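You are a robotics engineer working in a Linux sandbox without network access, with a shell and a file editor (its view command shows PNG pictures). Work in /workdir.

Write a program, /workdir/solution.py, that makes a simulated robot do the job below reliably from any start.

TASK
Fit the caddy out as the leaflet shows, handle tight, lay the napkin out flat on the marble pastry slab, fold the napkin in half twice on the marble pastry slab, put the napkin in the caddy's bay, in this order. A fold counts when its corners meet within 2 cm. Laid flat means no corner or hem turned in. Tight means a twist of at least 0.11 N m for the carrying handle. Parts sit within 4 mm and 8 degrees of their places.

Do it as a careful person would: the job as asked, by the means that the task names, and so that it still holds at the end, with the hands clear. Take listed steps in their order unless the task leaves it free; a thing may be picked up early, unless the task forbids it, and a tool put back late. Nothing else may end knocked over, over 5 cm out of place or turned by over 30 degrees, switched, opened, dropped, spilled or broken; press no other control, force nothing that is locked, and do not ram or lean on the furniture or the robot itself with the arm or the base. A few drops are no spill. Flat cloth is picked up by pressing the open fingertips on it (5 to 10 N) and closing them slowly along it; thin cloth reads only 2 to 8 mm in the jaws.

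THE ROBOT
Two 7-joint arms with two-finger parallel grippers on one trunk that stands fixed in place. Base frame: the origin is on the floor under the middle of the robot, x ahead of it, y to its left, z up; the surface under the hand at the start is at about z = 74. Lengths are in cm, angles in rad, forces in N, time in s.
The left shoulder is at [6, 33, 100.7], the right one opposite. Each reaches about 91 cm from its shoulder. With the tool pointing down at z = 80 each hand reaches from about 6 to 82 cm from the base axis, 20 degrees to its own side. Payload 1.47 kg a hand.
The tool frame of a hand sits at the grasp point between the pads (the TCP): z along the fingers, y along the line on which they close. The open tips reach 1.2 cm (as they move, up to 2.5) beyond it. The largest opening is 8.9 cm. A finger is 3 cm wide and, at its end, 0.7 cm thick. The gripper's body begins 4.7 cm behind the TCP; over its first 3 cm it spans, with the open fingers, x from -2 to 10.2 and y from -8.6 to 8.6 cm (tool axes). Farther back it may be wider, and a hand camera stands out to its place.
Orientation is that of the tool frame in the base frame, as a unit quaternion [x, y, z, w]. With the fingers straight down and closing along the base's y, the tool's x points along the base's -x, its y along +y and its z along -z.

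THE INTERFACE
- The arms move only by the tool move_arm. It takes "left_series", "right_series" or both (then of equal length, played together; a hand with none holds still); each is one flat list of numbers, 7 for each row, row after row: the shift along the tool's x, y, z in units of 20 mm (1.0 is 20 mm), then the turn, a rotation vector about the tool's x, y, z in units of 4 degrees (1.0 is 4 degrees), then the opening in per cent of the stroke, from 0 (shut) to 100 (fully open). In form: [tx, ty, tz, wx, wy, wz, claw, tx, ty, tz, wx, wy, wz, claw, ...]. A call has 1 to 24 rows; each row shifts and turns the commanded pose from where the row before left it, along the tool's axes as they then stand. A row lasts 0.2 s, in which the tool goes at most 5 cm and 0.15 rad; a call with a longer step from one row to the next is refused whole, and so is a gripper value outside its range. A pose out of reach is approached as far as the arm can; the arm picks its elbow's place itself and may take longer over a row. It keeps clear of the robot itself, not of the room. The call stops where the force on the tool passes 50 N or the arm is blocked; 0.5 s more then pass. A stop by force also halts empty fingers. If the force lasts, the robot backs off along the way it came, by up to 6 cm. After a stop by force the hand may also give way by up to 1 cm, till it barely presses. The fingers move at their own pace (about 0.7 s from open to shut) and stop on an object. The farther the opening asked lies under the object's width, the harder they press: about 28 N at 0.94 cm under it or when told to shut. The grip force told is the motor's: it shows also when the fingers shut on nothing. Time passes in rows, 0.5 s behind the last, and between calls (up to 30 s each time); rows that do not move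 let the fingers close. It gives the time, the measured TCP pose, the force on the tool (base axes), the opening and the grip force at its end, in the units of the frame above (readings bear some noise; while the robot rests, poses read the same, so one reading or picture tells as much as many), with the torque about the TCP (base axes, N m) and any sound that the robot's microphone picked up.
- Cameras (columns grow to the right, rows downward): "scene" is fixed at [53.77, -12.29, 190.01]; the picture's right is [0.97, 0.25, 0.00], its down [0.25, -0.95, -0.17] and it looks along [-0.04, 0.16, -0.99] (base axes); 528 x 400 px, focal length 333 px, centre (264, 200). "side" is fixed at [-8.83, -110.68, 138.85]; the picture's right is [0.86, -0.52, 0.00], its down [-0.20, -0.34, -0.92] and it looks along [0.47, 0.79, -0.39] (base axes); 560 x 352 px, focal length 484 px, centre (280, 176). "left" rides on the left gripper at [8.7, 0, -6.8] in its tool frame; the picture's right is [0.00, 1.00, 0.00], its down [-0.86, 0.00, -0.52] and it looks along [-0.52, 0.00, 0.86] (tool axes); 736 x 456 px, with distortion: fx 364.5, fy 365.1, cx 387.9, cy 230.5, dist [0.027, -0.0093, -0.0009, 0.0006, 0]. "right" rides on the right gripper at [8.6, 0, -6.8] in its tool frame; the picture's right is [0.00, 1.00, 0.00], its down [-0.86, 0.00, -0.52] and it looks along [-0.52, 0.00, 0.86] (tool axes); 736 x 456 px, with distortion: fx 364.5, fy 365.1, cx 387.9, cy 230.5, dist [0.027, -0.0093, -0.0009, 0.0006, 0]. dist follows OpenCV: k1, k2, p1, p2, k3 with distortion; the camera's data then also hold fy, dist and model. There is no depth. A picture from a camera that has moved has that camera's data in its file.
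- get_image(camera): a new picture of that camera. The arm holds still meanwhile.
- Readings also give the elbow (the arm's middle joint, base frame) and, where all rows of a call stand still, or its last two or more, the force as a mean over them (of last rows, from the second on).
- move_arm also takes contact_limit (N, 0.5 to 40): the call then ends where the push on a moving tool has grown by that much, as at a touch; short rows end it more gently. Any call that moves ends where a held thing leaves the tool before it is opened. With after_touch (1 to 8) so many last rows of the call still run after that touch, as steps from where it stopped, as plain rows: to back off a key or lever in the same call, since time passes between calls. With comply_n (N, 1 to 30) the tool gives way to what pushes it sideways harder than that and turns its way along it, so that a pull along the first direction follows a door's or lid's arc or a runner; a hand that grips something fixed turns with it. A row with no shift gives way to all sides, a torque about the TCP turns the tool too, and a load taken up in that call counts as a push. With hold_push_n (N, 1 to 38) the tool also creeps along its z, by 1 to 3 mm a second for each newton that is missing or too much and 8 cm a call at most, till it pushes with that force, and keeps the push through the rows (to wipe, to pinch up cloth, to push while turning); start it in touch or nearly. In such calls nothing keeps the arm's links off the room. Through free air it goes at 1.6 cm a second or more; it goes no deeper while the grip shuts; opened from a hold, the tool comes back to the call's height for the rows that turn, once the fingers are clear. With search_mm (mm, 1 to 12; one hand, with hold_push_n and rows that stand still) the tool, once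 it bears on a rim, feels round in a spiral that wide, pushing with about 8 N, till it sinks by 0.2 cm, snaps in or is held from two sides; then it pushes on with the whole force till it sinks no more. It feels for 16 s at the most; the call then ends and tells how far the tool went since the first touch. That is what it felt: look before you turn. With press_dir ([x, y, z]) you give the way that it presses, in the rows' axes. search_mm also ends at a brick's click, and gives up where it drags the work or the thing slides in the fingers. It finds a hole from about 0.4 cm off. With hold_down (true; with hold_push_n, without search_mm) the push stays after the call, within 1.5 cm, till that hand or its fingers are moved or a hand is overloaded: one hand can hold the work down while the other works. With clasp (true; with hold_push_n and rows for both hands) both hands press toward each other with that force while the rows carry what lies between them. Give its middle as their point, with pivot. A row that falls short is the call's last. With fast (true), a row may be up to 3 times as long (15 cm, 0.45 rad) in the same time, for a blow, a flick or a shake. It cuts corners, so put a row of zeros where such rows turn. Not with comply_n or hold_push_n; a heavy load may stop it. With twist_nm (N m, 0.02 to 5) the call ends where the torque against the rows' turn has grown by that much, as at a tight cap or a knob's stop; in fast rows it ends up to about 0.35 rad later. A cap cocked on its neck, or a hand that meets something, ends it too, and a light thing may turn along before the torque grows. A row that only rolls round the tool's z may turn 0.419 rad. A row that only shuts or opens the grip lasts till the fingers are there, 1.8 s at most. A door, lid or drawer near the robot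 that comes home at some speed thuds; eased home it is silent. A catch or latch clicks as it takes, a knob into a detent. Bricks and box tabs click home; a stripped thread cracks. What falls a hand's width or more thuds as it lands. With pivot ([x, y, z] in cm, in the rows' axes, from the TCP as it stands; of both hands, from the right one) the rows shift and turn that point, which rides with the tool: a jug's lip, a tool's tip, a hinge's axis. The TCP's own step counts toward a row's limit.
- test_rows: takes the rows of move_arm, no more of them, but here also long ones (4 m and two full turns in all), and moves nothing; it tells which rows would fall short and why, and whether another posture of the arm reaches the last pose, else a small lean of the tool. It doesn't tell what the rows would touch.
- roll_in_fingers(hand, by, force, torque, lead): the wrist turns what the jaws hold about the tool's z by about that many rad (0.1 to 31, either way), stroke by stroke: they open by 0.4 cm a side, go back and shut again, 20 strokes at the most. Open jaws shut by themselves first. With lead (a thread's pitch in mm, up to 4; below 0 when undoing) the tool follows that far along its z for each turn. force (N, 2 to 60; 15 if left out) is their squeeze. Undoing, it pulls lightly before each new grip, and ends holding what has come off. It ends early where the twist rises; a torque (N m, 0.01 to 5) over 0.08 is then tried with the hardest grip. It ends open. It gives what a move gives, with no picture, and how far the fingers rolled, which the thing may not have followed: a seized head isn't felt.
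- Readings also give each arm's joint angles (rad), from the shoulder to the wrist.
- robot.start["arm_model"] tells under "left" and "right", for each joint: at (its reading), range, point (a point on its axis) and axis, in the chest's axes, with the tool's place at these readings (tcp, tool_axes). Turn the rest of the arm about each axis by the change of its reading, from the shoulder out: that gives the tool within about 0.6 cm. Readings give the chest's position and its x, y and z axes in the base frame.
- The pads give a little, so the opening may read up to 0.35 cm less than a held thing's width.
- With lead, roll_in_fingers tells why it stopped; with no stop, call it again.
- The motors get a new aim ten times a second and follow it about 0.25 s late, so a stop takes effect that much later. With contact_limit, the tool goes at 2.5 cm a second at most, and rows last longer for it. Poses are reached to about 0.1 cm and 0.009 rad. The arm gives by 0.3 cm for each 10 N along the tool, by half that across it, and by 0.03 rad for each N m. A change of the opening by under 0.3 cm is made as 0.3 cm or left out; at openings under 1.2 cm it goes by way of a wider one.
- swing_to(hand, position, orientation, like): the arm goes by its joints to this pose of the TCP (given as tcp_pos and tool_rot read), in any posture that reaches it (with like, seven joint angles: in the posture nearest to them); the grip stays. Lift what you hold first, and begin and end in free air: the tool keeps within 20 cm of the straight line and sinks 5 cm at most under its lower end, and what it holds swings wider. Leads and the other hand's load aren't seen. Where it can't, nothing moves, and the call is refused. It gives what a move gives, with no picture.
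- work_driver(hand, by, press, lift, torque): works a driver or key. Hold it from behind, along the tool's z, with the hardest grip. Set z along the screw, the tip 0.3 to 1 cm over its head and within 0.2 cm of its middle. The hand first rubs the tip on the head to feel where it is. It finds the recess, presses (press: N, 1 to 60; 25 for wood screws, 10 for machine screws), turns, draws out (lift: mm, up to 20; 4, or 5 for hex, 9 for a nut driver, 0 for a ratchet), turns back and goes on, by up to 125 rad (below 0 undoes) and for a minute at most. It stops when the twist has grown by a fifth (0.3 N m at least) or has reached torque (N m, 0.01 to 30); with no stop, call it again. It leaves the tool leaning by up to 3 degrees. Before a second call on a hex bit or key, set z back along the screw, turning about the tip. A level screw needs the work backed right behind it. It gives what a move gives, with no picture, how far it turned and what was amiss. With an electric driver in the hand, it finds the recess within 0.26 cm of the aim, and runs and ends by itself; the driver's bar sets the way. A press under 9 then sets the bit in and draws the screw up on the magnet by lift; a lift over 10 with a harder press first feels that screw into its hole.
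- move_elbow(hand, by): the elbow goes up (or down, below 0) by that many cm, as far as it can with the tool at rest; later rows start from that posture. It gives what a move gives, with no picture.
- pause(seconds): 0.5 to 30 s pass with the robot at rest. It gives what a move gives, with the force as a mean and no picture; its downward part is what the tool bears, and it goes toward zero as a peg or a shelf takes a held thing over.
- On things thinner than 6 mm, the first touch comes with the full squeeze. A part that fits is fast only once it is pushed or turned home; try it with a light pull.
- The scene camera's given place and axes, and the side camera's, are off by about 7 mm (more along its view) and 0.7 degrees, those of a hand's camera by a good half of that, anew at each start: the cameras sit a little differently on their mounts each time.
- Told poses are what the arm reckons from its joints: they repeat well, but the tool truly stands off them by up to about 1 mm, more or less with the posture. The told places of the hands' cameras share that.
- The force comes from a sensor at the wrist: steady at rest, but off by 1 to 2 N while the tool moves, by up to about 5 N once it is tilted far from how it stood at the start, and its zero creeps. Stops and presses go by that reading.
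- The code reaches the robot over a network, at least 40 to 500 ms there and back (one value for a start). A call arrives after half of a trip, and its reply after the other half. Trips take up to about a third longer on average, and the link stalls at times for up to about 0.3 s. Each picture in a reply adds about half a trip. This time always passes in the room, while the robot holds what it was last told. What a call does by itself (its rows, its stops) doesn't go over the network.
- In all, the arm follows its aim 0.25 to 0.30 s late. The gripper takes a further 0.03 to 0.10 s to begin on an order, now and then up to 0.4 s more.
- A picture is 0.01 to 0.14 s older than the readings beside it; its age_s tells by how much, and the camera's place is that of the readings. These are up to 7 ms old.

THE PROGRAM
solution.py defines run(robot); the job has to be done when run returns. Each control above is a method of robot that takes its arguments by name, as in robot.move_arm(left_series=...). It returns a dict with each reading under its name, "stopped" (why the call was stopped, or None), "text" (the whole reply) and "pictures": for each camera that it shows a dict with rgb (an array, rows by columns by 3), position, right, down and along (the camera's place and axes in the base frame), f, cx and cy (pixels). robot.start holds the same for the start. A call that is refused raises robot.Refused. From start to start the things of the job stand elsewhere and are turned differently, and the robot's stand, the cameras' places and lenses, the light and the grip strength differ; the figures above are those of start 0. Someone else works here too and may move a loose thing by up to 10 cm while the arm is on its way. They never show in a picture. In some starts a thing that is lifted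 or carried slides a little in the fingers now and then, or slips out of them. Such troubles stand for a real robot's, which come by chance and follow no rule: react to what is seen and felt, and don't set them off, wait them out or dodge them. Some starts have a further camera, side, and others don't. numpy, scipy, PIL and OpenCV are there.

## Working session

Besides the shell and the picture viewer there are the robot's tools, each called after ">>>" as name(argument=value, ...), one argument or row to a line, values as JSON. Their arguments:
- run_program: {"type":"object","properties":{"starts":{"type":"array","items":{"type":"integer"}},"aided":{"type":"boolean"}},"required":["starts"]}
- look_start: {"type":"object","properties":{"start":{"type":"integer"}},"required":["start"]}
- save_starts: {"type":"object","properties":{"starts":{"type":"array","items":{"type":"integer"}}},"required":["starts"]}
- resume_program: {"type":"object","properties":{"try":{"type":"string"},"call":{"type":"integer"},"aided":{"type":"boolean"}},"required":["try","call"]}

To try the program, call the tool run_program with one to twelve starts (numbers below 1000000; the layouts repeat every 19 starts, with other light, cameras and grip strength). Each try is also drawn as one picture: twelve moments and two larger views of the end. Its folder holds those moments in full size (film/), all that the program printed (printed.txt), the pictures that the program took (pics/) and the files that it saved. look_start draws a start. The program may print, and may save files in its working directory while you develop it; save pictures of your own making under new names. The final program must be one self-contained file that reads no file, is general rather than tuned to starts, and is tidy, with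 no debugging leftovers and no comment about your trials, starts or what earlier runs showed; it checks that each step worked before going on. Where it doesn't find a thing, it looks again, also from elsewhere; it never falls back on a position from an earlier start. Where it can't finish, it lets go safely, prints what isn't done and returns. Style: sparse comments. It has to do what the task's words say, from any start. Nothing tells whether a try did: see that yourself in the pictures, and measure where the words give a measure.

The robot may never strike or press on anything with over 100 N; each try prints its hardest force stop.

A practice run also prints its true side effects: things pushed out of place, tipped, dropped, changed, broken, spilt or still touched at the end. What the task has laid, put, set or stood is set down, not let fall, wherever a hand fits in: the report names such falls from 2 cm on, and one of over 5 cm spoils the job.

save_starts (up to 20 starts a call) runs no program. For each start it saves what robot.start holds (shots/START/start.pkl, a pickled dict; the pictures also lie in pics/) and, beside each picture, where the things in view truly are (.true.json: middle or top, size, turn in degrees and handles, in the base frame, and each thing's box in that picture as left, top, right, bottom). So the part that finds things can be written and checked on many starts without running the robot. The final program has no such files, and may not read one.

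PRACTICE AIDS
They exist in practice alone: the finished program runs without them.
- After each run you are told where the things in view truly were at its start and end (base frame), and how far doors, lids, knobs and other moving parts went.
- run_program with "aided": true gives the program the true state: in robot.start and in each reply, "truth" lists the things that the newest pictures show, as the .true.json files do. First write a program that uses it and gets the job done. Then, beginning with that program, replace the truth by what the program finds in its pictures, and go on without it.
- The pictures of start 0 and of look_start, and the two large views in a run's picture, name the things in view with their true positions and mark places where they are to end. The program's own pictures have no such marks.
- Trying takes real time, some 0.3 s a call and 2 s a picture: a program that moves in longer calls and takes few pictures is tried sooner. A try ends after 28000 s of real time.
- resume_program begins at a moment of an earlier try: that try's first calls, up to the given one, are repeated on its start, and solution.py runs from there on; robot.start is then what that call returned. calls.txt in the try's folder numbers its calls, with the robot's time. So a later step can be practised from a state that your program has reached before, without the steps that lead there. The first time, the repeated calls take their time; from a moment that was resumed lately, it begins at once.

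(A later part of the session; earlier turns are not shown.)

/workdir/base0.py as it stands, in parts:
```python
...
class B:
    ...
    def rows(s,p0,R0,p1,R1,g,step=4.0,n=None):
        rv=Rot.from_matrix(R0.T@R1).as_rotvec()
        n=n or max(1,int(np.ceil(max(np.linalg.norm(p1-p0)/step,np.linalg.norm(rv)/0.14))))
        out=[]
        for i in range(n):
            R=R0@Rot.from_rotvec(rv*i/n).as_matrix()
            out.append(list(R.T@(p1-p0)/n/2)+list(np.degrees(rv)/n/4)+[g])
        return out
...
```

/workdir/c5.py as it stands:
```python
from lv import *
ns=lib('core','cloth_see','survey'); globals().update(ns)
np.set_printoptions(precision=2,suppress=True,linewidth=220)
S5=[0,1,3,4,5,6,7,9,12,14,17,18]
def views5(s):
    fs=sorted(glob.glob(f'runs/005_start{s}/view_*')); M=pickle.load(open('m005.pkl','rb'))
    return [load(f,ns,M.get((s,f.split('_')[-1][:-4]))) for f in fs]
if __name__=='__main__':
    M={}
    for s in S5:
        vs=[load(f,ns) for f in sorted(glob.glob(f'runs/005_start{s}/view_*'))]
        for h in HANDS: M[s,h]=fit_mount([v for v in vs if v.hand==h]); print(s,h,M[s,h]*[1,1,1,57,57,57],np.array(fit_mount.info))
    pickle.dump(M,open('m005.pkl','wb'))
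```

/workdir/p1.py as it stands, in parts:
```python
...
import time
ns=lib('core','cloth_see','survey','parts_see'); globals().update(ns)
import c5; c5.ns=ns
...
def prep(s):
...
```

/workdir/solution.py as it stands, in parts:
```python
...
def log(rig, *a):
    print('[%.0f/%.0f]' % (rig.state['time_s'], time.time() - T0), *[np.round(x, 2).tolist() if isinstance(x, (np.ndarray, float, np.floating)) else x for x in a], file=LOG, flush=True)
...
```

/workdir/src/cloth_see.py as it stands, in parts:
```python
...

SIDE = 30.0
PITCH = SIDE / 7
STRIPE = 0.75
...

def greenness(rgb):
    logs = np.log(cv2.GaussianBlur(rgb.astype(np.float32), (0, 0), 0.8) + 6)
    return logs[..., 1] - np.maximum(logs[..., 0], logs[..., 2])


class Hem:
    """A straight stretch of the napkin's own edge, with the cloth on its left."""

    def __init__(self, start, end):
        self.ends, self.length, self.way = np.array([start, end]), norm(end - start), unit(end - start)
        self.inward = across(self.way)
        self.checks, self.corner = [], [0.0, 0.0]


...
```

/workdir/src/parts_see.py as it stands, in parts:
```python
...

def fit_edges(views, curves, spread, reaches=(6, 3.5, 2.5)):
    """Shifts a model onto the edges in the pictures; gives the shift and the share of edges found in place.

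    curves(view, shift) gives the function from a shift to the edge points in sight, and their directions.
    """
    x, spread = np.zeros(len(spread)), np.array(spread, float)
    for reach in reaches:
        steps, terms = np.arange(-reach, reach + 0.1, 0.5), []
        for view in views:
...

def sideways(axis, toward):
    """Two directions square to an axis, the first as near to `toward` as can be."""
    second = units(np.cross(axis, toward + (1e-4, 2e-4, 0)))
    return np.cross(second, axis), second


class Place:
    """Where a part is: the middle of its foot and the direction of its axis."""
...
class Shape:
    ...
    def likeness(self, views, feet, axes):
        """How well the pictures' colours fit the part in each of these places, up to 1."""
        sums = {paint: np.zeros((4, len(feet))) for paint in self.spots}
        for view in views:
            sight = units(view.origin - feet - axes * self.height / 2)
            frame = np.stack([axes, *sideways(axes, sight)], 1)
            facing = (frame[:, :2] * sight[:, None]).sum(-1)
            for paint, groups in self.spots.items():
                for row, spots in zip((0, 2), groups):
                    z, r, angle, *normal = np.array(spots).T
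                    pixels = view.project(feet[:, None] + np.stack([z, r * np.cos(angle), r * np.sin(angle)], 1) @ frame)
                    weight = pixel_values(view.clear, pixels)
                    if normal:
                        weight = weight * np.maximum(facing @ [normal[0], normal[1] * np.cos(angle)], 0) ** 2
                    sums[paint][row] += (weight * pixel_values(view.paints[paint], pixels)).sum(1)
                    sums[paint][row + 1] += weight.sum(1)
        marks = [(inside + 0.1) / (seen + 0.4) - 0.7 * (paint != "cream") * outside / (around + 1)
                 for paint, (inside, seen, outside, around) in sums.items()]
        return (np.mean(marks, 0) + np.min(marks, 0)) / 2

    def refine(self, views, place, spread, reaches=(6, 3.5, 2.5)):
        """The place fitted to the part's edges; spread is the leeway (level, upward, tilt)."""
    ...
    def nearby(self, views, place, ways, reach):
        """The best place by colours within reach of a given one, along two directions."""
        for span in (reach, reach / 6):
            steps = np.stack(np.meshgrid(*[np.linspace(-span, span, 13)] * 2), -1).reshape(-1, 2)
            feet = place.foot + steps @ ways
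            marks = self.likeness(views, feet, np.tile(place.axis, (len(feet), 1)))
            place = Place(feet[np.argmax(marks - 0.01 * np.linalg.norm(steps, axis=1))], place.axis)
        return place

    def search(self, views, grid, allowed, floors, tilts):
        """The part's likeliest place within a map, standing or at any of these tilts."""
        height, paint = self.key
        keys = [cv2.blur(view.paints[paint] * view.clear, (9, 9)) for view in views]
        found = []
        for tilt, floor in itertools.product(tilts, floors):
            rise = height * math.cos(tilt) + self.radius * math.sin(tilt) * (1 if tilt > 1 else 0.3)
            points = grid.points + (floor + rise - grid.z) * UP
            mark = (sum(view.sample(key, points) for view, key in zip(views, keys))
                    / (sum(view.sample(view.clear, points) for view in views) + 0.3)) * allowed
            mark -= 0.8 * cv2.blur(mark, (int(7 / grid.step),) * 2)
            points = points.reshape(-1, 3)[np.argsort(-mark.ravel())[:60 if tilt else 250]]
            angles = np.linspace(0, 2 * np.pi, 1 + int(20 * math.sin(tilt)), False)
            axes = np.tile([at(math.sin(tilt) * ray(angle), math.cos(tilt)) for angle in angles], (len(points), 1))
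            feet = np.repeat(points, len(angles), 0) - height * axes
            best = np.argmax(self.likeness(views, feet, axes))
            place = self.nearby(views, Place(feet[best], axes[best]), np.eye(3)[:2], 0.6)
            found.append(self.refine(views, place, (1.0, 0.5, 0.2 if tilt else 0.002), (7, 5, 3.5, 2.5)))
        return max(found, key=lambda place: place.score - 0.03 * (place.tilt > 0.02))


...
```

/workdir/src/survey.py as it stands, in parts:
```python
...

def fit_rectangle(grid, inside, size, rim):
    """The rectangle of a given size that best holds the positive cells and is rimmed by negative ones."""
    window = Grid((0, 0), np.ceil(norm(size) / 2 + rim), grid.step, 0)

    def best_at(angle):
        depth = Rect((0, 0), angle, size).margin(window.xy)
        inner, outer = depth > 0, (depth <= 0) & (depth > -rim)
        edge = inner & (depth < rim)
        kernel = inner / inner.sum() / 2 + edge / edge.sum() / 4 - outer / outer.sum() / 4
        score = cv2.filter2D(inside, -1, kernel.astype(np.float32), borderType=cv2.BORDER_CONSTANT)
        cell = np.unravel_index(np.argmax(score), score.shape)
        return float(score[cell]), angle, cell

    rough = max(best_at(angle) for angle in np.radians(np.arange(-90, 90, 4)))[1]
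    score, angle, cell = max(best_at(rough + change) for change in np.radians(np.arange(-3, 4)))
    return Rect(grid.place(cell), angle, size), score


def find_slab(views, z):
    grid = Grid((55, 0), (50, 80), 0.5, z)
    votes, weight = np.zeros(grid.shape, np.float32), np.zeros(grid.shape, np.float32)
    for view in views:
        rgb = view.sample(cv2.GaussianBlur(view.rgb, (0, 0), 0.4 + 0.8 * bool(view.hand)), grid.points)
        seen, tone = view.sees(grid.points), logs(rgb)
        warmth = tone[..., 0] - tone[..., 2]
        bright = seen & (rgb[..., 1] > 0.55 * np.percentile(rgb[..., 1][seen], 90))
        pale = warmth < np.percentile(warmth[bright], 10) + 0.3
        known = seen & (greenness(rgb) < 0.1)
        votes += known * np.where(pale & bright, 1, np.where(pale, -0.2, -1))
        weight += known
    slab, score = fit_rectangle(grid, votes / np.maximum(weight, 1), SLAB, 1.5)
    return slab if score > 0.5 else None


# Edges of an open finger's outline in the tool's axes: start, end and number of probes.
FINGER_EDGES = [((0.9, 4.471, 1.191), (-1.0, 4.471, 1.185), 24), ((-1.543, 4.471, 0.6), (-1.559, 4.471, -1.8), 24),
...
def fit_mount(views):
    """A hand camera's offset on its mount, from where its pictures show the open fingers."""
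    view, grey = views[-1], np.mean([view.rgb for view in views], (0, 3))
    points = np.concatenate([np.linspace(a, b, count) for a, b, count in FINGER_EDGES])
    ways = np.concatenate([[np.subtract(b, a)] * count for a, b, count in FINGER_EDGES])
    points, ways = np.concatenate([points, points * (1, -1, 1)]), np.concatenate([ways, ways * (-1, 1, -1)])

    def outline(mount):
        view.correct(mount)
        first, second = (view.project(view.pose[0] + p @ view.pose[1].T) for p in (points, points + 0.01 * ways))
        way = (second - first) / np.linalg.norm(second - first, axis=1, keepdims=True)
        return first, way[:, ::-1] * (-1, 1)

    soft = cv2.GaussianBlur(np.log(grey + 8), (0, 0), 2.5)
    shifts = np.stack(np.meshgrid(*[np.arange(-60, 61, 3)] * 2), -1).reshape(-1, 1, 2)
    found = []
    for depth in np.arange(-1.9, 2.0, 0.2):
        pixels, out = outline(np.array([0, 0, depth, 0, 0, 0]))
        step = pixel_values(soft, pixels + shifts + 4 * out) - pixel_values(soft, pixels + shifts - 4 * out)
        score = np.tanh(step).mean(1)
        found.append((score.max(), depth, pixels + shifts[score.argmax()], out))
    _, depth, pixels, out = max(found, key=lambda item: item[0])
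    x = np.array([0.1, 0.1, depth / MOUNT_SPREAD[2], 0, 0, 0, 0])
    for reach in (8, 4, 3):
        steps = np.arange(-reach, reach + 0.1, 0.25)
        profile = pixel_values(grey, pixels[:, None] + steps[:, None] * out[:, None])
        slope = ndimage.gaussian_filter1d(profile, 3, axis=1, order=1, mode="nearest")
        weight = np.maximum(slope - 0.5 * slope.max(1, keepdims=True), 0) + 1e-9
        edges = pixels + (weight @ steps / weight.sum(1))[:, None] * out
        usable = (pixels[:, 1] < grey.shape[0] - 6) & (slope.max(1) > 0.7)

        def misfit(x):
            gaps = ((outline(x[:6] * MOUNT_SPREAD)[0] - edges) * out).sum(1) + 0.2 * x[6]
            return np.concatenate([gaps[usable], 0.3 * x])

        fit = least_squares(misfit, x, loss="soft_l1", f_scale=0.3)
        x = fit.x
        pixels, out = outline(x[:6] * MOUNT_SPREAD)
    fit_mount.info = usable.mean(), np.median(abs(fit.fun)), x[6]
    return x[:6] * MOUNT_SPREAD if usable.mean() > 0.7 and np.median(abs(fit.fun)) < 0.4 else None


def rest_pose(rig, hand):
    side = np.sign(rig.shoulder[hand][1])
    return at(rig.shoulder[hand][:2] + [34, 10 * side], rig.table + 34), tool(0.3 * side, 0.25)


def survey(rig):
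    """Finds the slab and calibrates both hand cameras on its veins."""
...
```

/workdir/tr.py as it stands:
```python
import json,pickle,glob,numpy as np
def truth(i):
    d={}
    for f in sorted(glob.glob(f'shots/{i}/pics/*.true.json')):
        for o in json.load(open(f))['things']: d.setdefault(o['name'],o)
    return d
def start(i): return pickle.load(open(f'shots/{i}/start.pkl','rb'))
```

```bash
cd /workdir && cat > src/core.py <<'E'
"""Fits out the table caddy, then lays out, folds and stows the napkin."""
import itertools
import math
from functools import cached_property

import cv2
import numpy as np
from scipy import ndimage
from scipy.optimize import least_squares
from scipy.spatial.transform import Rotation

HANDS = ("left", "right")
UP = np.array([0.0, 0.0, 1.0])
STROKE = 8.9
TIP = 2.45
CAMERA = np.array([8.7, 0, -6.8])


class Failed(Exception):
    """A step that cannot be done."""


class Halted(Exception):
    """A move that ended before its goal."""


# ---------------------------------------------------------------- geometry

def unit(v):
    v = np.asarray(v, float)
    return v / (np.linalg.norm(v, axis=-1, keepdims=True) + 1e-12)


def norm(v):
    return float(np.linalg.norm(v))


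def wrap(angle):
    return (angle + np.pi) % (2 * np.pi) - np.pi


def ray(angle):
    return np.array([math.cos(angle), math.sin(angle)])


def bearing(v):
    return math.atan2(v[1], v[0])


def across(v):
    return np.array([-v[1], v[0]])


def at(xy, z):
    xy = np.asarray(xy, float)[..., :2]
    return np.concatenate([xy, np.broadcast_to(z, xy.shape[:-1])[..., None]], -1)


def ramp(value, zero, one):
    return np.clip((value - zero) / (one - zero), 0, 1)


def turn(rotvec):
    return Rotation.from_rotvec(rotvec).as_matrix()


def rotvec(matrix):
    return Rotation.from_matrix(matrix).as_rotvec()


def swing(start, end):
    """The rotation vector of the shortest turn from one direction to another."""
    normal = np.cross(start, end)
    return unit(normal) * math.atan2(norm(normal), np.dot(start, end))


def tool(heading, lean=0.0, toward=None):
    """Tool axes with the camera's side at `heading` and the fingers leaning toward `toward`."""
    c, s = ray(heading)
    toward = heading if toward is None else toward
    tilt = np.stack([lean * np.sin(toward), -lean * np.cos(toward), 0 * lean], -1)
    return turn(tilt) @ np.array([[c, s, 0], [s, -c, 0], [0, 0, -1.0]])


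def split(axes):
    """Tool axes as (swing away from straight down, heading)."""
    tilt = swing(-UP, axes[:, 2])
    return tilt, bearing(turn(-tilt) @ axes[:, 0])


def aimed(eye, target, heading):
    """The pose at which the hand's camera stands at `eye` and has `target` in the clear part of its picture."""
    axes = tool(heading)
    axes = turn(swing(axes @ (-0.36, 0, 0.93), target - eye)) @ axes
    return eye - axes @ CAMERA, axes


def tip_length(width):
    return float(np.interp(width, [0, 1.7, 3.5, 5.3, 7.1, 8.9], [2.45, 2.52, 2.44, 2.25, 1.83, 1.22]))


def lattice(*axes):
    return np.stack(np.meshgrid(*axes, indexing="ij"), -1).reshape(-1, len(axes)).astype(float)


class Rect:
    def __init__(self, centre, angle, size=(0, 0)):
        self.centre, self.angle, self.size = np.asarray(centre, float)[:2], angle, np.asarray(size, float)
        self.axes = np.array([ray(angle), across(ray(angle))])

    def local(self, xy):
        return (np.asarray(xy, float)[..., :2] - self.centre) @ self.axes.T

    def world(self, local):
        return self.centre + np.asarray(local, float)[..., :2] @ self.axes

    def margin(self, xy):
        """How far inside the rectangle; below zero outside."""
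        return (self.size / 2 - abs(self.local(xy))).min(-1)

    def corners(self):
        return self.world(np.array([(-1, -1), (1, -1), (1, 1), (-1, 1)]) * self.size / 2)


# ---------------------------------------------------------------- pictures

def pixel_values(image, pixels):
    flat = pixels.astype(np.float32).reshape(-1, 2)
    values = cv2.remap(image, np.resize(flat, (len(flat) // 512 + 1, 512, 2)), None, cv2.INTER_LINEAR)
    return values.reshape((-1,) + image.shape[2:])[:len(flat)].reshape(pixels.shape[:-1] + image.shape[2:])


class View:
    """A picture with the place of its camera."""

    def __init__(self, picture, hand=None, pose=None, width=None, mount=None, white=None):
        self.rgb = np.asarray(picture["rgb"])
        self.hand, self.pose, self.width, self.white = hand, pose, width, white
        axes = np.array([picture["right"], picture["down"], picture["along"]], float).T
        self.told = (np.array(picture["position"], float), Rotation.from_matrix(axes).as_matrix())
        self.focal = np.array([picture["f"], picture.get("fy", picture["f"])], float)
        self.centre = np.array([picture["cx"], picture["cy"]], float) - 0.5
        self.dist = np.array(picture.get("dist", np.zeros(5)), float)
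        self.correct(np.zeros(6) if mount is None else mount)
        self.clear = np.ones(self.rgb.shape[:2], np.float32)
        if pose is not None:
            half, tip = width / 2, tip_length(width) + 0.3
            for side in (-1, 1):
                corners = [(x, side * y, z) for x in (-1.8, 1.8)
                           for y, z in ((half - 0.2, tip), (half + 1.2, tip), (half - 0.2, -4.7),
                                        (half + 2.4, tip - 4.2), (half + 4.4, -4.7))]
                self.hide(pose[0] + np.array(corners) @ pose[1].T)

    def correct(self, mount):
        origin, axes = self.told
        self.origin, self.axes = origin + axes @ mount[:3], axes @ turn(mount[3:])
        return self

    def hide(self, points):
        cv2.fillConvexPoly(self.clear, cv2.convexHull(self.project(points).round().astype(np.int32)), 0)

    def _distort(self, x, y):
        k1, k2, p1, p2, k3 = self.dist
        x, y = np.clip(x, -9, 9), np.clip(y, -9, 9)
        r2 = np.minimum(x * x + y * y, 2.5)
        gain = 1 + r2 * (k1 + r2 * (k2 + r2 * k3))
        return (x * gain + 2 * p1 * x * y + p2 * (r2 + 2 * x * x),
                y * gain + p1 * (r2 + 2 * y * y) + 2 * p2 * x * y)

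    def project(self, points):
        local = (np.asarray(points, float) - self.origin) @ self.axes
        depth = np.maximum(local[..., 2], 1e-3)
        x, y = self._distort(local[..., 0] / depth, local[..., 1] / depth)
        return np.stack([x, y], -1) * self.focal + self.centre

    def sample(self, image, points):
        return pixel_values(image, self.project(points))

    def sees(self, points):
        return self.sample(self.clear, points) > 0.99

    @cached_property
    def soft(self):
        return cv2.GaussianBlur(self.rgb.astype(np.float32), (0, 0), 0.8) + 4

    @cached_property
    def paints(self):
        """How much each pixel looks like each of the things' surfaces, from 0 to 1."""
        red, light, blue = np.moveaxis(np.log(self.soft / np.float32(self.white)), -1, 0)
        red, blue = red - light, blue - light
        walnut = ramp(red + 0.6 * blue, 0.09, 0.16) * ramp(light, -0.45, -0.7)
        dark = ramp(light, -0.6, -1.0)
        return {"silver": ramp(blue, -0.2, -0.08) * ramp(red, 0.14, 0.07) * ramp(light, -1.3, -0.9),
                "cream": ramp(light, -0.95, -0.65) * ramp(blue, -0.48, -0.33),
                "black": dark * (1 - walnut * ramp(blue, -0.35, -0.25)),
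                "green": ramp(red + 0.38 * blue, -0.04, -0.12) * ramp(red, 0.17, 0.1),
                "yellow": ramp(blue, -0.42, -0.62) * ramp(red, 0.07, 0.13) * ramp(red + 0.4 * blue, 0.05, 0.0),
                "walnut": walnut, "dark": dark}


class Grid:
    """A level map: rows run along x, columns along y."""

    def __init__(self, centre, half, step, z):
        self.step, self.z = step, z
        self.corner = np.asarray(centre[:2], float) - half
        self.shape = tuple(int(round(n)) + 1 for n in 2 * np.broadcast_to(half, 2) / step)
        self.xy = self.place(np.moveaxis(np.indices(self.shape), 0, -1))
        self.points = at(self.xy, z)

    def place(self, cells):
        return self.corner + np.asarray(cells, float) * self.step

    def cell(self, xy):
        return (np.asarray(xy, float)[..., :2] - self.corner) / self.step

    def read(self, image, xy):
        return pixel_values(image.astype(np.float32), self.cell(xy)[..., ::-1])


def fit_edges(views, curves, spread, reaches=(6, 3.5, 2.5)):
    """Shifts a model onto the edges in the pictures; gives the shift and the share of edges found in place.

    curves(view, shift) gives the edge points in sight as a function of the shift, and their directions.
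    Each picture may also be off by about a pixel as a whole.
    """
    count, spread = len(spread), np.array(spread, float)
    x = np.zeros(count + 2 * len(views))
    for reach in reaches:
        steps, slopes, gaps, weights, total = np.arange(-reach, reach + 0.1, 0.5), [], [], [], 0
        for index, view in enumerate(views):
            points, ways = curves(view, x[:count] * spread)
            pixels = view.project(points(x[:count] * spread))
            normals = unit(view.project(points(x[:count] * spread) + 0.01 * ways) - pixels)[:, ::-1] * (-1, 1)
            slope, own = np.zeros((len(pixels), len(x))), slice(count + 2 * index, count + 2 * index + 2)
            for i, nudge in enumerate(0.01 * np.eye(count)):
                slope[:, i] = 100 * ((view.project(points((x[:count] + nudge) * spread)) - pixels) * normals).sum(1)
            slope[:, own] = 0.6 * normals
            probes = (pixels + 0.6 * x[own])[:, None] + steps[:, None] * normals[:, None]
            ahead, behind = (pixel_values(view.soft, probes + side * normals[:, None]) for side in (1, -1))
            change = (ahead - behind) / (ahead + behind).mean(1, keepdims=True)
            change = 2 * np.linalg.norm(2 * change - change[..., 1:2] * (1.6, 1.3, 1.6), axis=-1)
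            peak = np.argmax(change * np.exp(-0.7 * (steps / reach) ** 2), 1)
            strength = change[np.arange(len(peak)), peak]
            near = np.maximum(change - 0.7 * strength[:, None], 0) * (abs(steps - steps[peak, None]) < 2.1) + 1e-9
            seen = pixel_values(view.clear, probes).min(1) > 0.99
            slopes.append(slope)
            gaps.append(near @ steps / near.sum(1) + slope @ x)
            weights.append(seen * ramp(strength, 0.05, 0.14))
            total += seen.sum()
        slopes, gaps, weights = map(np.concatenate, (slopes, gaps, weights))
        for _ in range(8):
            misfit = slopes @ x - gaps
            trust = 0.5 * weights / (1 + (misfit / (0.25 * reach)) ** 2)
            x = np.linalg.solve(slopes.T * trust @ slopes + np.eye(len(x)), slopes.T * trust @ gaps)
    return x[:count] * spread, float(weights @ ramp(abs(misfit), 1.6, 0.8) / max(total, 20))


# ---------------------------------------------------------------- robot

class Rig:
    """The two arms and their cameras, addressed by poses in the base frame."""

    def __init__(self, robot):
        self.robot, self.state = robot, robot.start
        self.grip = dict.fromkeys(HANDS, 100.0)
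        self.mount, self.white = {}, {}
        chest = np.array(robot.start["chest position"], float)
        model = robot.start["arm_model"]
        self.shoulder = {hand: chest + model[hand]["point"][0] for hand in HANDS}
        self.sense = {hand: -np.sign(np.dot(model[hand]["axis"][6], model[hand]["tool_axes"][2]))
                      for hand in HANDS}
        self.table = 74.0

    def pose(self, hand):
        return (np.array(self.state[hand + "_tcp_pos"], float),
                Rotation.from_quat(self.state[hand + "_tool_rot"]).as_matrix())

    def width(self, hand):
        return float(self.state[hand + "_gripper_width"])

    def force(self, hand):
        return np.array(self.state.get(hand + "_mean force", self.state[hand + "_ft_force"]), float)

    def outward(self, hand, point):
        return bearing(np.asarray(point)[:2] - self.shoulder[hand][:2])

    def wrist(self, hand):
        """How far the camera's side is turned from pointing away from the shoulder."""
        position, axes = self.pose(hand)
        joint = self.sense[hand] * self.state[hand + "_joint angles"][6]
        return joint + wrap(split(axes)[1] - self.outward(hand, position) - joint)

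    def slack(self, hand, position, axes):
        """How much farther the arm could stretch, or fold, at this pose."""
        arm = position - 24.7 * axes[..., 2] - self.shoulder[hand]
        along = (arm * axes[..., 2]).sum(-1)
        stretch = np.hypot(along, np.sqrt((arm * arm).sum(-1) - along ** 2) - 7.6)
        return np.minimum(64.4 - stretch, np.linalg.norm(arm[..., :2], axis=-1) - 22.0)

    def call(self, name, **arguments):
        try:
            self.state = getattr(self.robot, name)(**arguments)
        except self.robot.Refused as refusal:
            raise Halted(str(refusal)) from refusal
        if "out of reach" in self.state["text"]:
            raise Halted("a pose is out of reach")
        return self.state["stopped"]

    def look(self, camera):
        hand = ()
        if camera in HANDS:
            self.call("pause", seconds=0.5)
            hand = camera, self.pose(camera), self.width(camera), self.mount.get(camera)
        return View(self.picture(camera), *hand, white=self.white.get(camera))

    def picture(self, camera):
        return self.robot.get_image(camera=camera)["pictures"][camera]

    def leg(self, hand, start, end, wrist, step):
        """The poses between two poses, turning the way that the wrist can."""
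        (p0, r0), (p1, r1) = start, end
        (swing0, heading0), (swing1, heading1) = split(r0), split(r1)
        spin = wrap(heading1 - heading0)
        after = wrist + spin - wrap(self.outward(hand, p1) - self.outward(hand, p0))
        if abs(after) > max(np.pi, abs(wrist)) and abs(spin) > 0.15:
            spin, after = spin - math.copysign(2 * np.pi, after), after - math.copysign(2 * np.pi, after)
        tilt = norm(swing1 - swing0)
        turning = math.hypot(spin, tilt) + 0.3 * min(abs(spin), tilt)
        count = max(norm(p1 - p0) / step, turning / 0.145, 1)

        def pose_at(t):
            return p0 + t * (p1 - p0), turn(swing0 + t * (swing1 - swing0)) @ tool(heading0 + t * spin)

        return math.ceil(count - 1e-6), pose_at, after

    def trace(self, stations, step=4.5):
        """Each hand's (position, axes, grip) row by row, through stations that give hands such a triple.

        None keeps a value; a station may also give its own "step" and a least number of "rows".
        """
        hands = [hand for hand in HANDS if any(hand in station for station in stations)]
        trace = {hand: [(*self.pose(hand), self.grip[hand])] for hand in hands}
        wrist = {hand: self.wrist(hand) for hand in hands}
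        for station in stations:
            legs = {}
            for hand in hands:
                given = tuple(station.get(hand, ())) + (None,) * 3
                position, axes, grip = (old if new is None else new for old, new in zip(trace[hand][-1], given))
                rows, pose_at, wrist[hand] = self.leg(hand, trace[hand][-1][:2], (position, axes), wrist[hand],
                                                      station.get("step", step))
                legs[hand] = rows, pose_at, float(np.clip(grip, 0, 100))
            count = max(max(rows for rows, _, _ in legs.values()), station.get("rows", 1))
            for hand, (_, pose_at, grip) in legs.items():
                trace[hand] += [(*pose_at((i + 1) / count), grip) for i in range(count)]
        return trace

    def play(self, rows, **options):
        """Runs rows for one hand or both; tells whether they ended at a touch that was asked for."""
        total = len(next(iter(rows.values())))
        size = math.ceil(total / math.ceil(total / 24))
        for first in range(0, total, size):
            parts = {hand: part[first:first + size] for hand, part in rows.items()}
            self.grip.update({hand: part[-1][6] for hand, part in parts.items()})
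            stopped = self.call("move_arm", **options, **{hand + "_series": [float(v) for row in part for v in row]
                                                          for hand, part in parts.items()})
            if stopped and any(words in stopped for words in ("passed its limit", "blocked", "left the tool")):
                raise Halted(stopped)
            if stopped:
                return True
        return False

    def move(self, stations, step=4.5, **options):
        return self.play({hand: [[*(r0.T @ (p1 - p0) / 2), *(np.degrees(rotvec(r0.T @ r1)) / 4), grip]
                                 for (p0, r0, _), (p1, r1, grip) in zip(trace, trace[1:])]
                          for hand, trace in self.trace(stations, step).items()}, **options)

    def go(self, hand, *stops, step=4.5, **options):
        return self.move([{hand: stop} for stop in stops], step, **options)

    def above(self, hand, height, grip=None):
        """The hand's pose, raised if it is lower than this over the table."""
        position = self.pose(hand)[0]
        return at(position, max(position[2], self.table + height)), None, grip

    def over(self, hand, spot, height, offset=(0, 0)):
        """The pose for a picture of a spot on the table."""
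        return aimed(at(np.add(spot[:2], offset), self.table + height), at(spot, self.table), self.outward(hand, spot))

    def parked(self, hand):
        side = np.sign(self.shoulder[hand][1])
        return at(self.shoulder[hand][:2] + [34, 10 * side], self.table + 34), tool(0.3 * side, 0.25)
E
python3 - <<'E'
s=open('/workdir/src/survey.py').read()
a=s.index("# Edges of an open finger"); b=s.index("def rest_pose")
fing=s[a:b].replace("    fit_mount.info = usable.mean(), np.median(abs(fit.fun)), x[6]\n","").replace("np.mean([view.rgb for view in views], (0, 3))","np.mean([view.rgb for view in views], (0, 3)).astype(np.float32)").replace("np.stack(np.meshgrid(*[np.arange(-60, 61, 3)] * 2), -1).reshape(-1, 1, 2)","lattice(*[np.arange(-60, 61, 3)] * 2)[:, None]")
fing=fing.replace("""        way = (second - first) / np.linalg.norm(second - first, axis=1, keepdims=True)
        return first, way[:, ::-1] * (-1, 1)""","""        return first, unit(second - first)[:, ::-1] * (-1, 1)""").replace("usable = (pixels[:, 1] < grey.shape[0] - 6)","usable = (pixels[:, 1] < grey.shape[0] - reach - 3)")
a=s.index("def fit_rectangle"); b=s.index("def find_slab")
rect=s[a:b]
open('/workdir/src/survey.py','w').write('''# ---------------------------------------------------------------- the table

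SLAB = (47.0, 45.0)
LEAFLET, LEAFLET_HEIGHT = (19.3, 42.0), 26.5


def greenness(rgb):
    logs = np.log(cv2.GaussianBlur(rgb.astype(np.float32), (0, 0), 0.8) + 6)
    return logs[..., 1] - np.maximum(logs[..., 0], logs[..., 2])


'''+rect+'''def fit_outline(views, rect, z, edges, spread, reaches=(6, 3.5, 2.5)):
    """A level thing's place and height, fitted to edges(eye): points and directions in its own frame."""
    def moved(shift):
        return Rect(rect.centre + shift[:2], rect.angle + shift[2], rect.size)

    def curves(view, shift):
        points, ways = edges(at(moved(shift).local(view.origin), view.origin[2] - z))
        return (lambda shift: at(moved(shift).world(points), z + shift[3] + points[:, 2]),
                at(ways[:, :2] @ moved(shift).axes, ways[:, 2]))

    shift, share = fit_edges(views, curves, (spread[0], *spread), reaches)
    return moved(shift), z + shift[3], share


def lines(*ends, pitch=1.0):
    """Points along straight lines, and their directions."""
    parts = [np.linspace(a, b, int(norm(np.subtract(b, a)) / pitch) + 3)[1:-1] for a, b in ends]
    return np.concatenate(parts), np.concatenate([np.gradient(part, axis=0) / pitch for part in parts])


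def find_slab(views, z):
    """The slab, and the place on it that is farthest from anything else."""
    grid = Grid((55, 0), (50, 80), 0.5, z)
    votes, weight = np.zeros(grid.shape, np.float32), np.zeros(grid.shape, np.float32)
    cloth = np.zeros(grid.shape, bool)
    for view in views:
        rgb = view.sample(cv2.GaussianBlur(view.rgb, (0, 0), 0.4 + 0.8 * bool(view.hand)), grid.points) + 4.0
        seen, warmth = view.sees(grid.points), np.log(rgb[..., 0] / rgb[..., 2])
        bright = seen & (rgb[..., 1] > 0.55 * np.percentile(rgb[..., 1][seen], 90))
        pale = warmth < np.percentile(warmth[bright], 10) + 0.3
        known = seen & (greenness(rgb) < 0.1)
        votes += known * np.where(pale & bright, 1, np.where(pale, -0.2, -1))
        weight += known
        cloth |= seen & ~known
    slab, score = fit_rectangle(grid, votes / np.maximum(weight, 1), SLAB, 1.5)
    bare = np.minimum(ndimage.distance_transform_edt(~ndimage.binary_opening(cloth)) * grid.step,
                      slab.margin(grid.xy)) - 0.1 * (grid.xy[..., 0] - slab.centre[0])
    return slab if score > 0.5 else None, grid.place(np.unravel_index(np.argmax(bare), grid.shape))


def refine_slab(views, slab, z):
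    corners = at(Rect((0, 0), 0, SLAB).corners(), 0)
    edges = lines(*zip(corners, np.roll(corners, 1, 0)))
    return fit_outline(views, slab, z, lambda eye: edges, (1.5, 0.03, 0.05), (14, 7, 3.5))[0]


def marble_white(view, slab, z):
    points = at(slab.world(lattice(*[np.arange(-20, 21)] * 2)), z)
    rgb = view.sample(view.soft, points)[view.sees(points)]
    rgb = rgb[rgb[:, 1] < 1.05 * rgb[:, 0]]
    return np.median(rgb[rgb[:, 1] >= np.percentile(rgb[:, 1], 60)], 0) if len(rgb) > 50 else None


def find_leaflet(views, slab, z):
    """The tent card: a white face that leans away from the robot."""
    depth, half = LEAFLET[0] / 2, LEAFLET[1] / 2

    def on_face(spots):
        return np.array([(depth * (up - 1), side, LEAFLET_HEIGHT * up) for side, up in spots])

    inside = on_face(lattice(np.linspace(1 - half, half - 1, 7), (0.04, 0.25, 0.5, 0.75, 0.96)))
    outside = np.concatenate([on_face(lattice((-half - 1.5, half + 1.5), np.linspace(0.04, 0.9, 6))),
                              lattice([-depth - 1.5], np.linspace(1 - half, half - 1, 10), [0])])
    pictures = []
    for view in views:
        known = view.clear.copy()
        cv2.fillConvexPoly(known, view.project(at(Rect(slab.centre, slab.angle, slab.size + 2).corners(), z))
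                           .round().astype(np.int32), 0)
        pictures.append(np.dstack([view.paints["silver"] * known, known]))

    def best_of(angles, centres):
        found = []
        for angle in angles:
            marks = 0
            for sign, spots in ((1, inside), (-1, outside)):
                points = at(centres[:, None] + Rect((0, 0), angle).world(spots), z + spots[:, 2])
                white, known = sum(view.sample(picture, points).sum(1) for view, picture in zip(views, pictures)).T
                marks = marks + sign * (white + 5 * (sign < 0)) / (known + 8)
            found.append((marks.max(), angle, *centres[marks.argmax()]))
        return max(found)

    _, angle, *centre = best_of(np.arange(-0.6, 0.61, 0.15), lattice(np.arange(50, 105, 2), np.arange(-60, 70, 2)))
    score, angle, *centre = best_of(angle + np.arange(-0.12, 0.13, 0.03), centre + lattice(*[np.arange(-3, 3.1, 0.5)] * 2))
    a, b, c, d = on_face([(-half, 1), (-half, 0), (half, 0), (half, 1)])
    edges = lines((a, b), (b, c), (c, d))
    leaflet = fit_outline(views, Rect(centre, angle, LEAFLET), z, lambda eye: edges, (1.0, 0.03, 0.05), (8, 5, 3))[0]
    find_leaflet.info = score
    return leaflet if score > 0.25 else None


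'''+fing)
s=open('/workdir/src/parts_see.py').read()
a=s.index('def fit_edges'); b=s.index('def sideways')
s=s[:a]+'''CADDY, CADDY_TOP = (26.0, 28.4), 2.8
BAY, BAY_CENTRE, BAY_DEPTH = (24.4, 21.0), (0, -2.85), 1.2
HOLE_ROW = 11.3
HOLES = {"handle": (-0.56, 0.38), "salt shaker": (-10.08, 1.76), "pepper shaker": (-5.32, 1.76),
         "toothpick holder": (3.85, 1.48), "mustard pot": (9.35, 2.29)}


def caddy_edges(eye, holes):
    """The rims of these holes and the caddy's outline, as seen from a place in its own frame."""
    corners = at(Rect((0, 0), 0, CADDY).corners(), 0)
    sides = [(a, b) for a, b in zip(corners, np.roll(corners, -1, 0))]
    points, ways = lines(*[(a - drop, b - drop) for a, b in sides
                           for drop in [1.8 * UP * (across(b - a) @ (eye - a)[:2] < 0)]], pitch=1.5)
    for x, radius in (HOLES[name] for name in holes):
        angles = np.linspace(0, 2 * np.pi, int(12 + 12 * radius), False)
        out = at(np.stack([np.cos(angles), np.sin(angles)], 1), 0)
        points, ways = np.concatenate([points, (x, HOLE_ROW, 0) + radius * out]), np.concatenate([ways, np.cross(UP, out)])
    return points, ways


def find_caddy(views, table, holes=tuple(HOLES)):
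    """The caddy's outline and the height of its top; its holes tell which way round it stands."""
    grid = Grid((52, 10), (42, 62), 0.5, table + CADDY_TOP - 0.4)
    votes = sum(view.sample((2 * view.paints["walnut"] - 1) * view.clear, grid.points) for view in views)
    rect, score = fit_rectangle(grid, votes / np.maximum(sum(view.sample(view.clear, grid.points) for view in views), 1),
                                CADDY, 1.5)
    found = []
    for quarter in range(4):
        turned = Rect(rect.centre, rect.angle + quarter * np.pi / 2, CADDY)
        found.append(fit_outline(views, turned, table + CADDY_TOP, lambda eye: caddy_edges(eye, holes),
                                 (1.0, 0.04, 0.3), (12, 7, 4, 2.5)))
    best = max(found, key=lambda fit: fit[2])
    find_caddy.info = score, [round(f[2], 2) for f in found]
    return best[:2] if score > 0.5 and best[2] > 0.35 else None


'''+s[b:]
s=s.replace('units(','unit(')
s=s.replace("steps = np.stack(np.meshgrid(*[np.linspace(-span, span, 13)] * 2), -1).reshape(-1, 2)","steps = lattice(*[np.linspace(-span, span, 13)] * 2)")
s=s.replace('''        marks = [(inside + 0.1) / (seen + 0.4) - 0.7 * (paint != "cream") * outside / (around + 1)
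''','''        marks = [(inside + 0.1) / (seen + 0.4) - 0.7 * (paint != "cream") * (outside + 1.5) / (around + 2)
''')
a=s.index("            points = points.reshape(-1, 3)[np.argsort"); b=s.index("        return max(found, key=lambda place")
s=s[:a]+'''            mark += 0.3 * (mark - ndimage.maximum_filter(mark, 9))
            points = points.reshape(-1, 3)[np.argsort(-mark.ravel())[:80 if tilt else 400]]
            angles = np.linspace(0, 2 * np.pi, 1 + int(20 * math.sin(tilt)), False)
            axes = np.tile([at(math.sin(tilt) * ray(angle), math.cos(tilt)) for angle in angles], (len(points), 1))
            feet = np.repeat(points, len(angles), 0) - height * axes
            marks = self.likeness(views, feet, axes)
            for _ in range(2):
                best = np.argmax(marks)
                marks[np.linalg.norm(feet - feet[best], axis=1) < 2.5] = -1
                place = self.nearby(views, Place(feet[best], axes[best]), np.eye(3)[:2], 0.6)
                found.append(self.refine(views, place, (1.0, 0.5, 0.2 if tilt else 0.002), (7, 5, 3.5, 2.5)))
'''+s[b:]
open('/workdir/src/parts_see.py','w').write(s)
s=open('/workdir/src/cloth_see.py').read()
a=s.index('def greenness'); b=s.index('class Hem')
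s=s[:a]+s[b:]
s=s.replace('SIDE = 30.0\nPITCH = SIDE / 7','SIDE = 33.0\nPITCH = SIDE / 8')
open('/workdir/src/cloth_see.py','w').write(s)
E
sed -i "s/lib('core','cloth_see','survey','parts_see')/lib('core','survey','cloth_see','parts_see')/" p1.py
cat > p4.py <<'E'
from p1 import *
from tr import truth
for s in S5:
    vs,T=prep(s); V=[vs[0],vs[7],vs[8]]; t=time.time()
    slab,bare=find_slab(V,74); s2=refine_slab(V[:2],slab,74); ts=np.array(T['marble pastry slab']['top'][:2])
    for v in V: v.white=marble_white(v,s2,74); v.__dict__.pop('paints',None)
    lf=find_leaflet(V,s2,74); L=T.get('caddy leaflet') or truth(s).get('caddy leaflet')
    c=find_caddy([vs[7]],74); C=T['table caddy']
    print(s,'slab',slab.centre-ts,s2.centre-ts,round(np.degrees(s2.angle),1),'bare',bare-ts,'leaf %.2f'%find_leaflet.info,lf and (lf.centre-L['centre'][:2] if L else lf.centre),lf and round(np.degrees(lf.angle)-(L['yaw']+90 if L else 0),1),'caddy',np.round(find_caddy.info[0],2),find_caddy.info[1],c and (c[0].centre-C['centre'][:2],round(np.degrees(wrap(c[0].angle-np.radians(C['yaw']))),1).item(),round(c[1],2).item()),'%.1fs'%(time.time()-t))
E
python3 p4.py; python3 p1.py
```

```text
0 slab [-1.  0.] [nan nan] nan bare [-8.5  6.5] leaf nan None None caddy nan [nan, nan, nan, nan] None 0.6s
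1 slab [0. 0.] [nan nan] nan bare [-5.   4.5] leaf nan None None caddy nan [nan, nan, nan, nan] None 0.6s
3 slab [1. 0.] [nan nan] nan bare [-7.  7.] leaf nan None None caddy nan [nan, nan, nan, nan] None 0.6s
4 slab [-0.5  0. ] [nan nan] nan bare [-6.5  5. ] leaf nan None None caddy nan [nan, nan, nan, nan] None 0.6s
5 slab [0. 0.] [nan nan] nan bare [-7.5 -3.5] leaf nan None None caddy nan [nan, nan, nan, nan] None 0.6s
6 slab [-0.5  0. ] [nan nan] nan bare [-6.  5.] leaf nan None None caddy nan [nan, nan, nan, nan] None 0.6s
7 slab [-1. -2.] [nan nan] nan bare [-9.  5.] leaf nan None None caddy nan [nan, nan, nan, nan] None 0.6s
9 slab [ 0. -1.] [nan nan] nan bare [-6.  4.] leaf nan None None caddy nan [nan, nan, nan, nan] None 0.6s
12 slab [-0.5  0. ] [nan nan] nan bare [-6.  4.] leaf nan None None caddy nan [nan, nan, nan, nan] None 0.6s
14 slab [-0.5  0.5] [nan nan] nan bare [-8.5  7.5] leaf nan None None caddy nan [nan, nan, nan, nan] None 0.6s
17 slab [-0.5  0.5] [nan nan] nan bare [-7.5  6. ] leaf nan None None caddy nan [nan, nan, nan, nan] None 0.6s
18 slab [-0.5  0. ] [nan nan] nan bare [-8.5  7. ] leaf nan None None caddy nan [nan, nan, nan, nan] None 0.6s
0 han T0.88,0.73 P0.91,0.72 [-0.0 0.1 -0.1] | sal T0.81,0.85 P0.86,0.88 [-0.0 0.2 -0.4] | pep Tnan,nan P0.00,0.82 [0.1 0.0 -0.0] | too T0.61,0.77 P0.68,0.74 [0.1 0.0 -0.7] | mus T0.57,0.77 P0.60,0.72 [-0.1 0.1 0.9] | lid T0.89,0.89 P0.89,0.89 [-0.1 0.0 0.1] 2.3s
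1 han T0.87,0.64 P0.87,0.62 [-0.1 0.1 -0.1] | sal T0.73,0.92 P0.76,0.93 [-0.1 0.1 -0.3] | pep T0.67,0.68 P0.69,0.69 [0.1 0.2 -0.4] | too T0.65,0.43 P0.66,0.41 [-0.2 0.1 0.1] | mus T0.56,0.55 P0.55,0.58 [-0.1 0.1 -0.3] | lid T0.89,0.75 P0.91,0.74 [-0.0 0.2 -0.1] 2.3s
3 han T0.95,0.71 P0.95,0.70 [-0.1 -0.1 0.0] | sal T0.87,0.85 P0.87,0.86 [-0.1 -0.1 -0.1] | pep T0.78,0.71 P0.79,0.71 [-0.2 -0.0 -0.3] | too T0.60,0.47 P0.62,0.51 [-0.1 -0.1 -0.1] | mus T0.73,0.66 P0.72,0.62 [-0.2 -0.2 0.1] | lid T0.90,0.88 P0.91,0.88 [-0.1 -0.1 0.2] 2.3s
4 han T0.81,0.65 P0.80,0.62 [-0.3 -0.0 0.3] | sal T0.73,0.95 P0.74,0.95 [-0.2 0.0 -0.4] | pep T0.69,0.71 P0.69,0.72 [-0.1 0.0 0.1] | too T0.61,0.44 P0.62,0.43 [-0.2 0.2 0.1] | mus T0.64,0.67 P0.64,0.68 [0.0 -0.0 0.4] | lid T0.77,0.79 P0.77,0.80 [-0.1 0.1 -0.1] 2.3s
5 han T0.95,0.63 P0.94,0.63 [0.1 0.0 -0.0] | sal T0.80,0.91 P0.81,0.91 [-0.0 -0.1 -0.0] | pep T0.82,0.76 P0.81,0.77 [-0.0 -0.0 0.0] | too T0.61,0.60 P0.62,0.61 [-0.0 -0.0 0.1] | mus T0.64,0.85 P0.66,0.85 [0.1 0.1 -0.2] | lid T0.86,0.87 P0.86,0.88 [0.0 -0.1 0.2] 2.3s
6 han T0.92,0.64 P0.92,0.64 [0.0 0.0 -0.3] | sal T0.82,0.93 P0.82,0.93 [-0.2 -0.1 -0.1] | pep T0.34,0.36 P0.82,0.17 [-1.1 -14.4 2.5] | too T0.55,0.53 P0.58,0.53 [-0.2 -0.1 -0.5] | mus T0.53,0.76 P0.54,0.72 [0.2 0.3 -0.5] | lid T0.83,0.90 P0.83,0.89 [-0.0 -0.1 -0.2] 2.4s
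7 han T0.79,0.58 P0.83,0.61 [0.0 0.2 -0.3] | sal T0.69,0.91 P0.70,0.90 [-0.3 0.1 -0.6] | pep T0.74,0.86 P0.75,0.87 [-0.3 0.1 -0.4] | too T0.46,0.51 P0.53,0.49 [0.0 0.1 -0.3] | mus T0.43,0.33 P0.50,0.62 [-0.2 0.6 0.1] | lid T0.81,0.90 P0.82,0.90 [-0.0 0.1 -0.3] 2.3s
9 han T0.98,0.64 P0.98,0.64 [0.1 -0.0 -0.1] | sal T0.82,0.96 P0.82,0.97 [-0.1 -0.1 -0.4] | pep T0.71,0.71 P0.77,0.72 [0.1 0.1 -0.7] | too T0.73,0.58 P0.75,0.57 [-0.1 -0.1 -0.6] | mus T0.68,0.74 P0.79,0.62 [0.0 -0.4 0.8] | lid T0.88,0.80 P0.89,0.79 [0.0 -0.0 0.1] 2.2s
12 han T0.94,0.60 P0.94,0.60 [-0.1 0.1 -0.0] | sal T0.75,0.92 P0.75,0.93 [-0.1 0.1 -0.1] | pep T0.85,0.81 P0.85,0.81 [-0.2 0.0 -0.1] | too T0.64,0.60 P0.71,0.55 [-0.2 -0.0 -0.5] | mus T0.59,0.75 P0.63,0.75 [-0.2 -0.0 0.6] | lid T0.85,0.87 P0.84,0.86 [0.0 0.0 -0.2] 2.3s
14 han T0.94,0.66 P0.94,0.66 [-0.1 0.1 -0.1] | sal T0.78,0.96 P0.79,0.97 [-0.1 0.2 -0.3] | pep T0.77,0.85 P0.78,0.86 [-0.3 0.2 -0.4] | too T0.68,0.81 P0.71,0.79 [-0.0 0.1 -0.5] | mus T0.61,0.63 P0.62,0.64 [-0.2 -0.0 0.4] | lid T0.89,0.85 P0.89,0.85 [-0.1 0.1 0.1] 2.3s
17 han T1.00,0.63 P1.00,0.65 [0.1 -0.0 0.0] | sal T0.86,0.97 P0.86,0.97 [0.1 0.0 -0.2] | pep T0.73,0.83 P0.75,0.82 [0.1 0.0 -0.2] | too T0.73,0.73 P0.73,0.73 [0.2 -0.0 -0.2] | mus T0.72,0.70 P0.73,0.69 [0.1 0.1 -0.3] | lid T0.80,0.80 P0.80,0.80 [0.1 -0.1 0.1] 2.3s
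18 han T0.59,0.74 P0.65,0.71 [0.0 0.1 -0.5] | sal T0.59,0.83 P0.59,0.87 [-0.2 0.1 -0.7] | pep T0.63,0.79 P0.67,0.82 [-0.4 -0.0 -0.3] | too T0.45,0.62 P0.50,0.59 [-0.3 -0.1 -0.1] | mus T0.49,0.24 P0.49,0.51 [0.7 -0.1 0.5] | lid T0.77,0.88 P0.79,0.87 [-0.1 -0.1 -0.2] 2.2score:241: RuntimeWarning: invalid value encountered in divide
survey:97: RuntimeWarning: invalid value encountered in cast
core:241: RuntimeWarning: invalid value encountered in divide
```

```bash
cd /workdir && sed -i 's|/ (ahead + behind).mean(1, keepdims=True)|/ (ahead + behind + 1).mean(1, keepdims=True)|' src/core.py && python3 p4.py
```

```text
0 slab [-1.  0.] [ 0.24 -0.14] 0.2 bare [-8.5  6.5] leaf 0.39 [4.42 0.21] 4.6 caddy 0.87 [0.29, 0.19, 0.99, 0.45] (array([0.03, 0.01]), -0.3, 76.7) 0.6s
1 slab [0. 0.] [-0.02 -0.02] -0.0 bare [-5.   4.5] leaf 0.38 [ 0.8  -0.99] 18.0 caddy 0.74 [0.35, 0.23, 0.98, 0.31] (array([-0.04,  0.01]), -0.5, 76.61) 0.6s
3 slab [1. 0.] [0.19 0.12] 0.3 bare [-7.  7.] leaf 0.40 [ 4.36 -0.39] 3.0 caddy 0.93 [0.35, 0.24, 0.97, 0.28] (array([-0.1 , -0.11]), 0.0, 76.66) 0.6s
4 slab [-0.5  0. ] [-0.09  0.04] 0.1 bare [-6.5  5. ] leaf 0.35 [-0.2   1.21] -2.0 caddy 0.86 [0.98, 0.18, 0.39, 0.3] (array([-0.08, -0.17]), 0.4, 76.7) 0.6s
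5 slab [0. 0.] [-0.01 -0.32] -0.0 bare [-7.5 -3.5] leaf 0.47 [0.35 1.8 ] 0.2 caddy 0.93 [0.98, 0.27, 0.44, 0.41] (array([ 0.05, -0.23]), 0.2, 76.91) 0.6s
6 slab [-0.5  0. ] [-0.05 -0.07] -0.0 bare [-6.  5.] leaf 0.48 [ 0.18 -1.86] -0.3 caddy 0.94 [0.95, 0.19, 0.44, 0.34] (array([-0.01, -0.18]), 0.0, 76.74) 0.6s
7 slab [-1. -2.] [-0.02 -0.05] 0.0 bare [-9.  5.] leaf 0.49 [-0.38 -2.1 ] 1.6 caddy 0.82 [0.96, 0.25, 0.37, 0.33] (array([ 0.05, -0.18]), 0.4, 76.66) 0.6s
9 slab [ 0. -1.] [0.11 0.03] -0.1 bare [-6.  4.] leaf 0.55 [ 0.31 -0.37] -0.4 caddy 0.93 [1.0, 0.36, 0.48, 0.33] (array([ 0.21, -0.09]), 0.3, 76.84) 0.6s
12 slab [-0.5  0. ] [0.13 0.12] 0.1 bare [-6.  4.] leaf 0.45 [-0.21 -1.59] -0.9 caddy 0.9 [0.97, 0.23, 0.39, 0.3] (array([-0.05, -0.05]), -0.2, 76.71) 0.6s
14 slab [-0.5  0.5] [-0.13  0.17] 0.0 bare [-8.5  7.5] leaf 0.42 [0.08 2.43] 0.4 caddy 0.9 [0.98, 0.19, 0.39, 0.25] (array([-0.03,  0.15]), 0.3, 76.63) 0.6s
17 slab [-0.5  0.5] [-0.01  0.11] -0.1 bare [-7.5  6. ] leaf 0.51 [-0.04  0.8 ] 1.3 caddy 0.86 [0.95, 0.26, 0.27, 0.37] (array([ 0.15, -0.18]), 0.1, 76.72) 0.6s
18 slab [-0.5  0. ] [-0.15 -0.29] 0.0 bare [-8.5  7. ] leaf 0.30 [-0.12 -1.6 ] -3.0 caddy 0.95 [0.91, 0.3, 0.48, 0.4] (array([-0.25, -0.54]), 0.1, 76.83) 0.6s
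```

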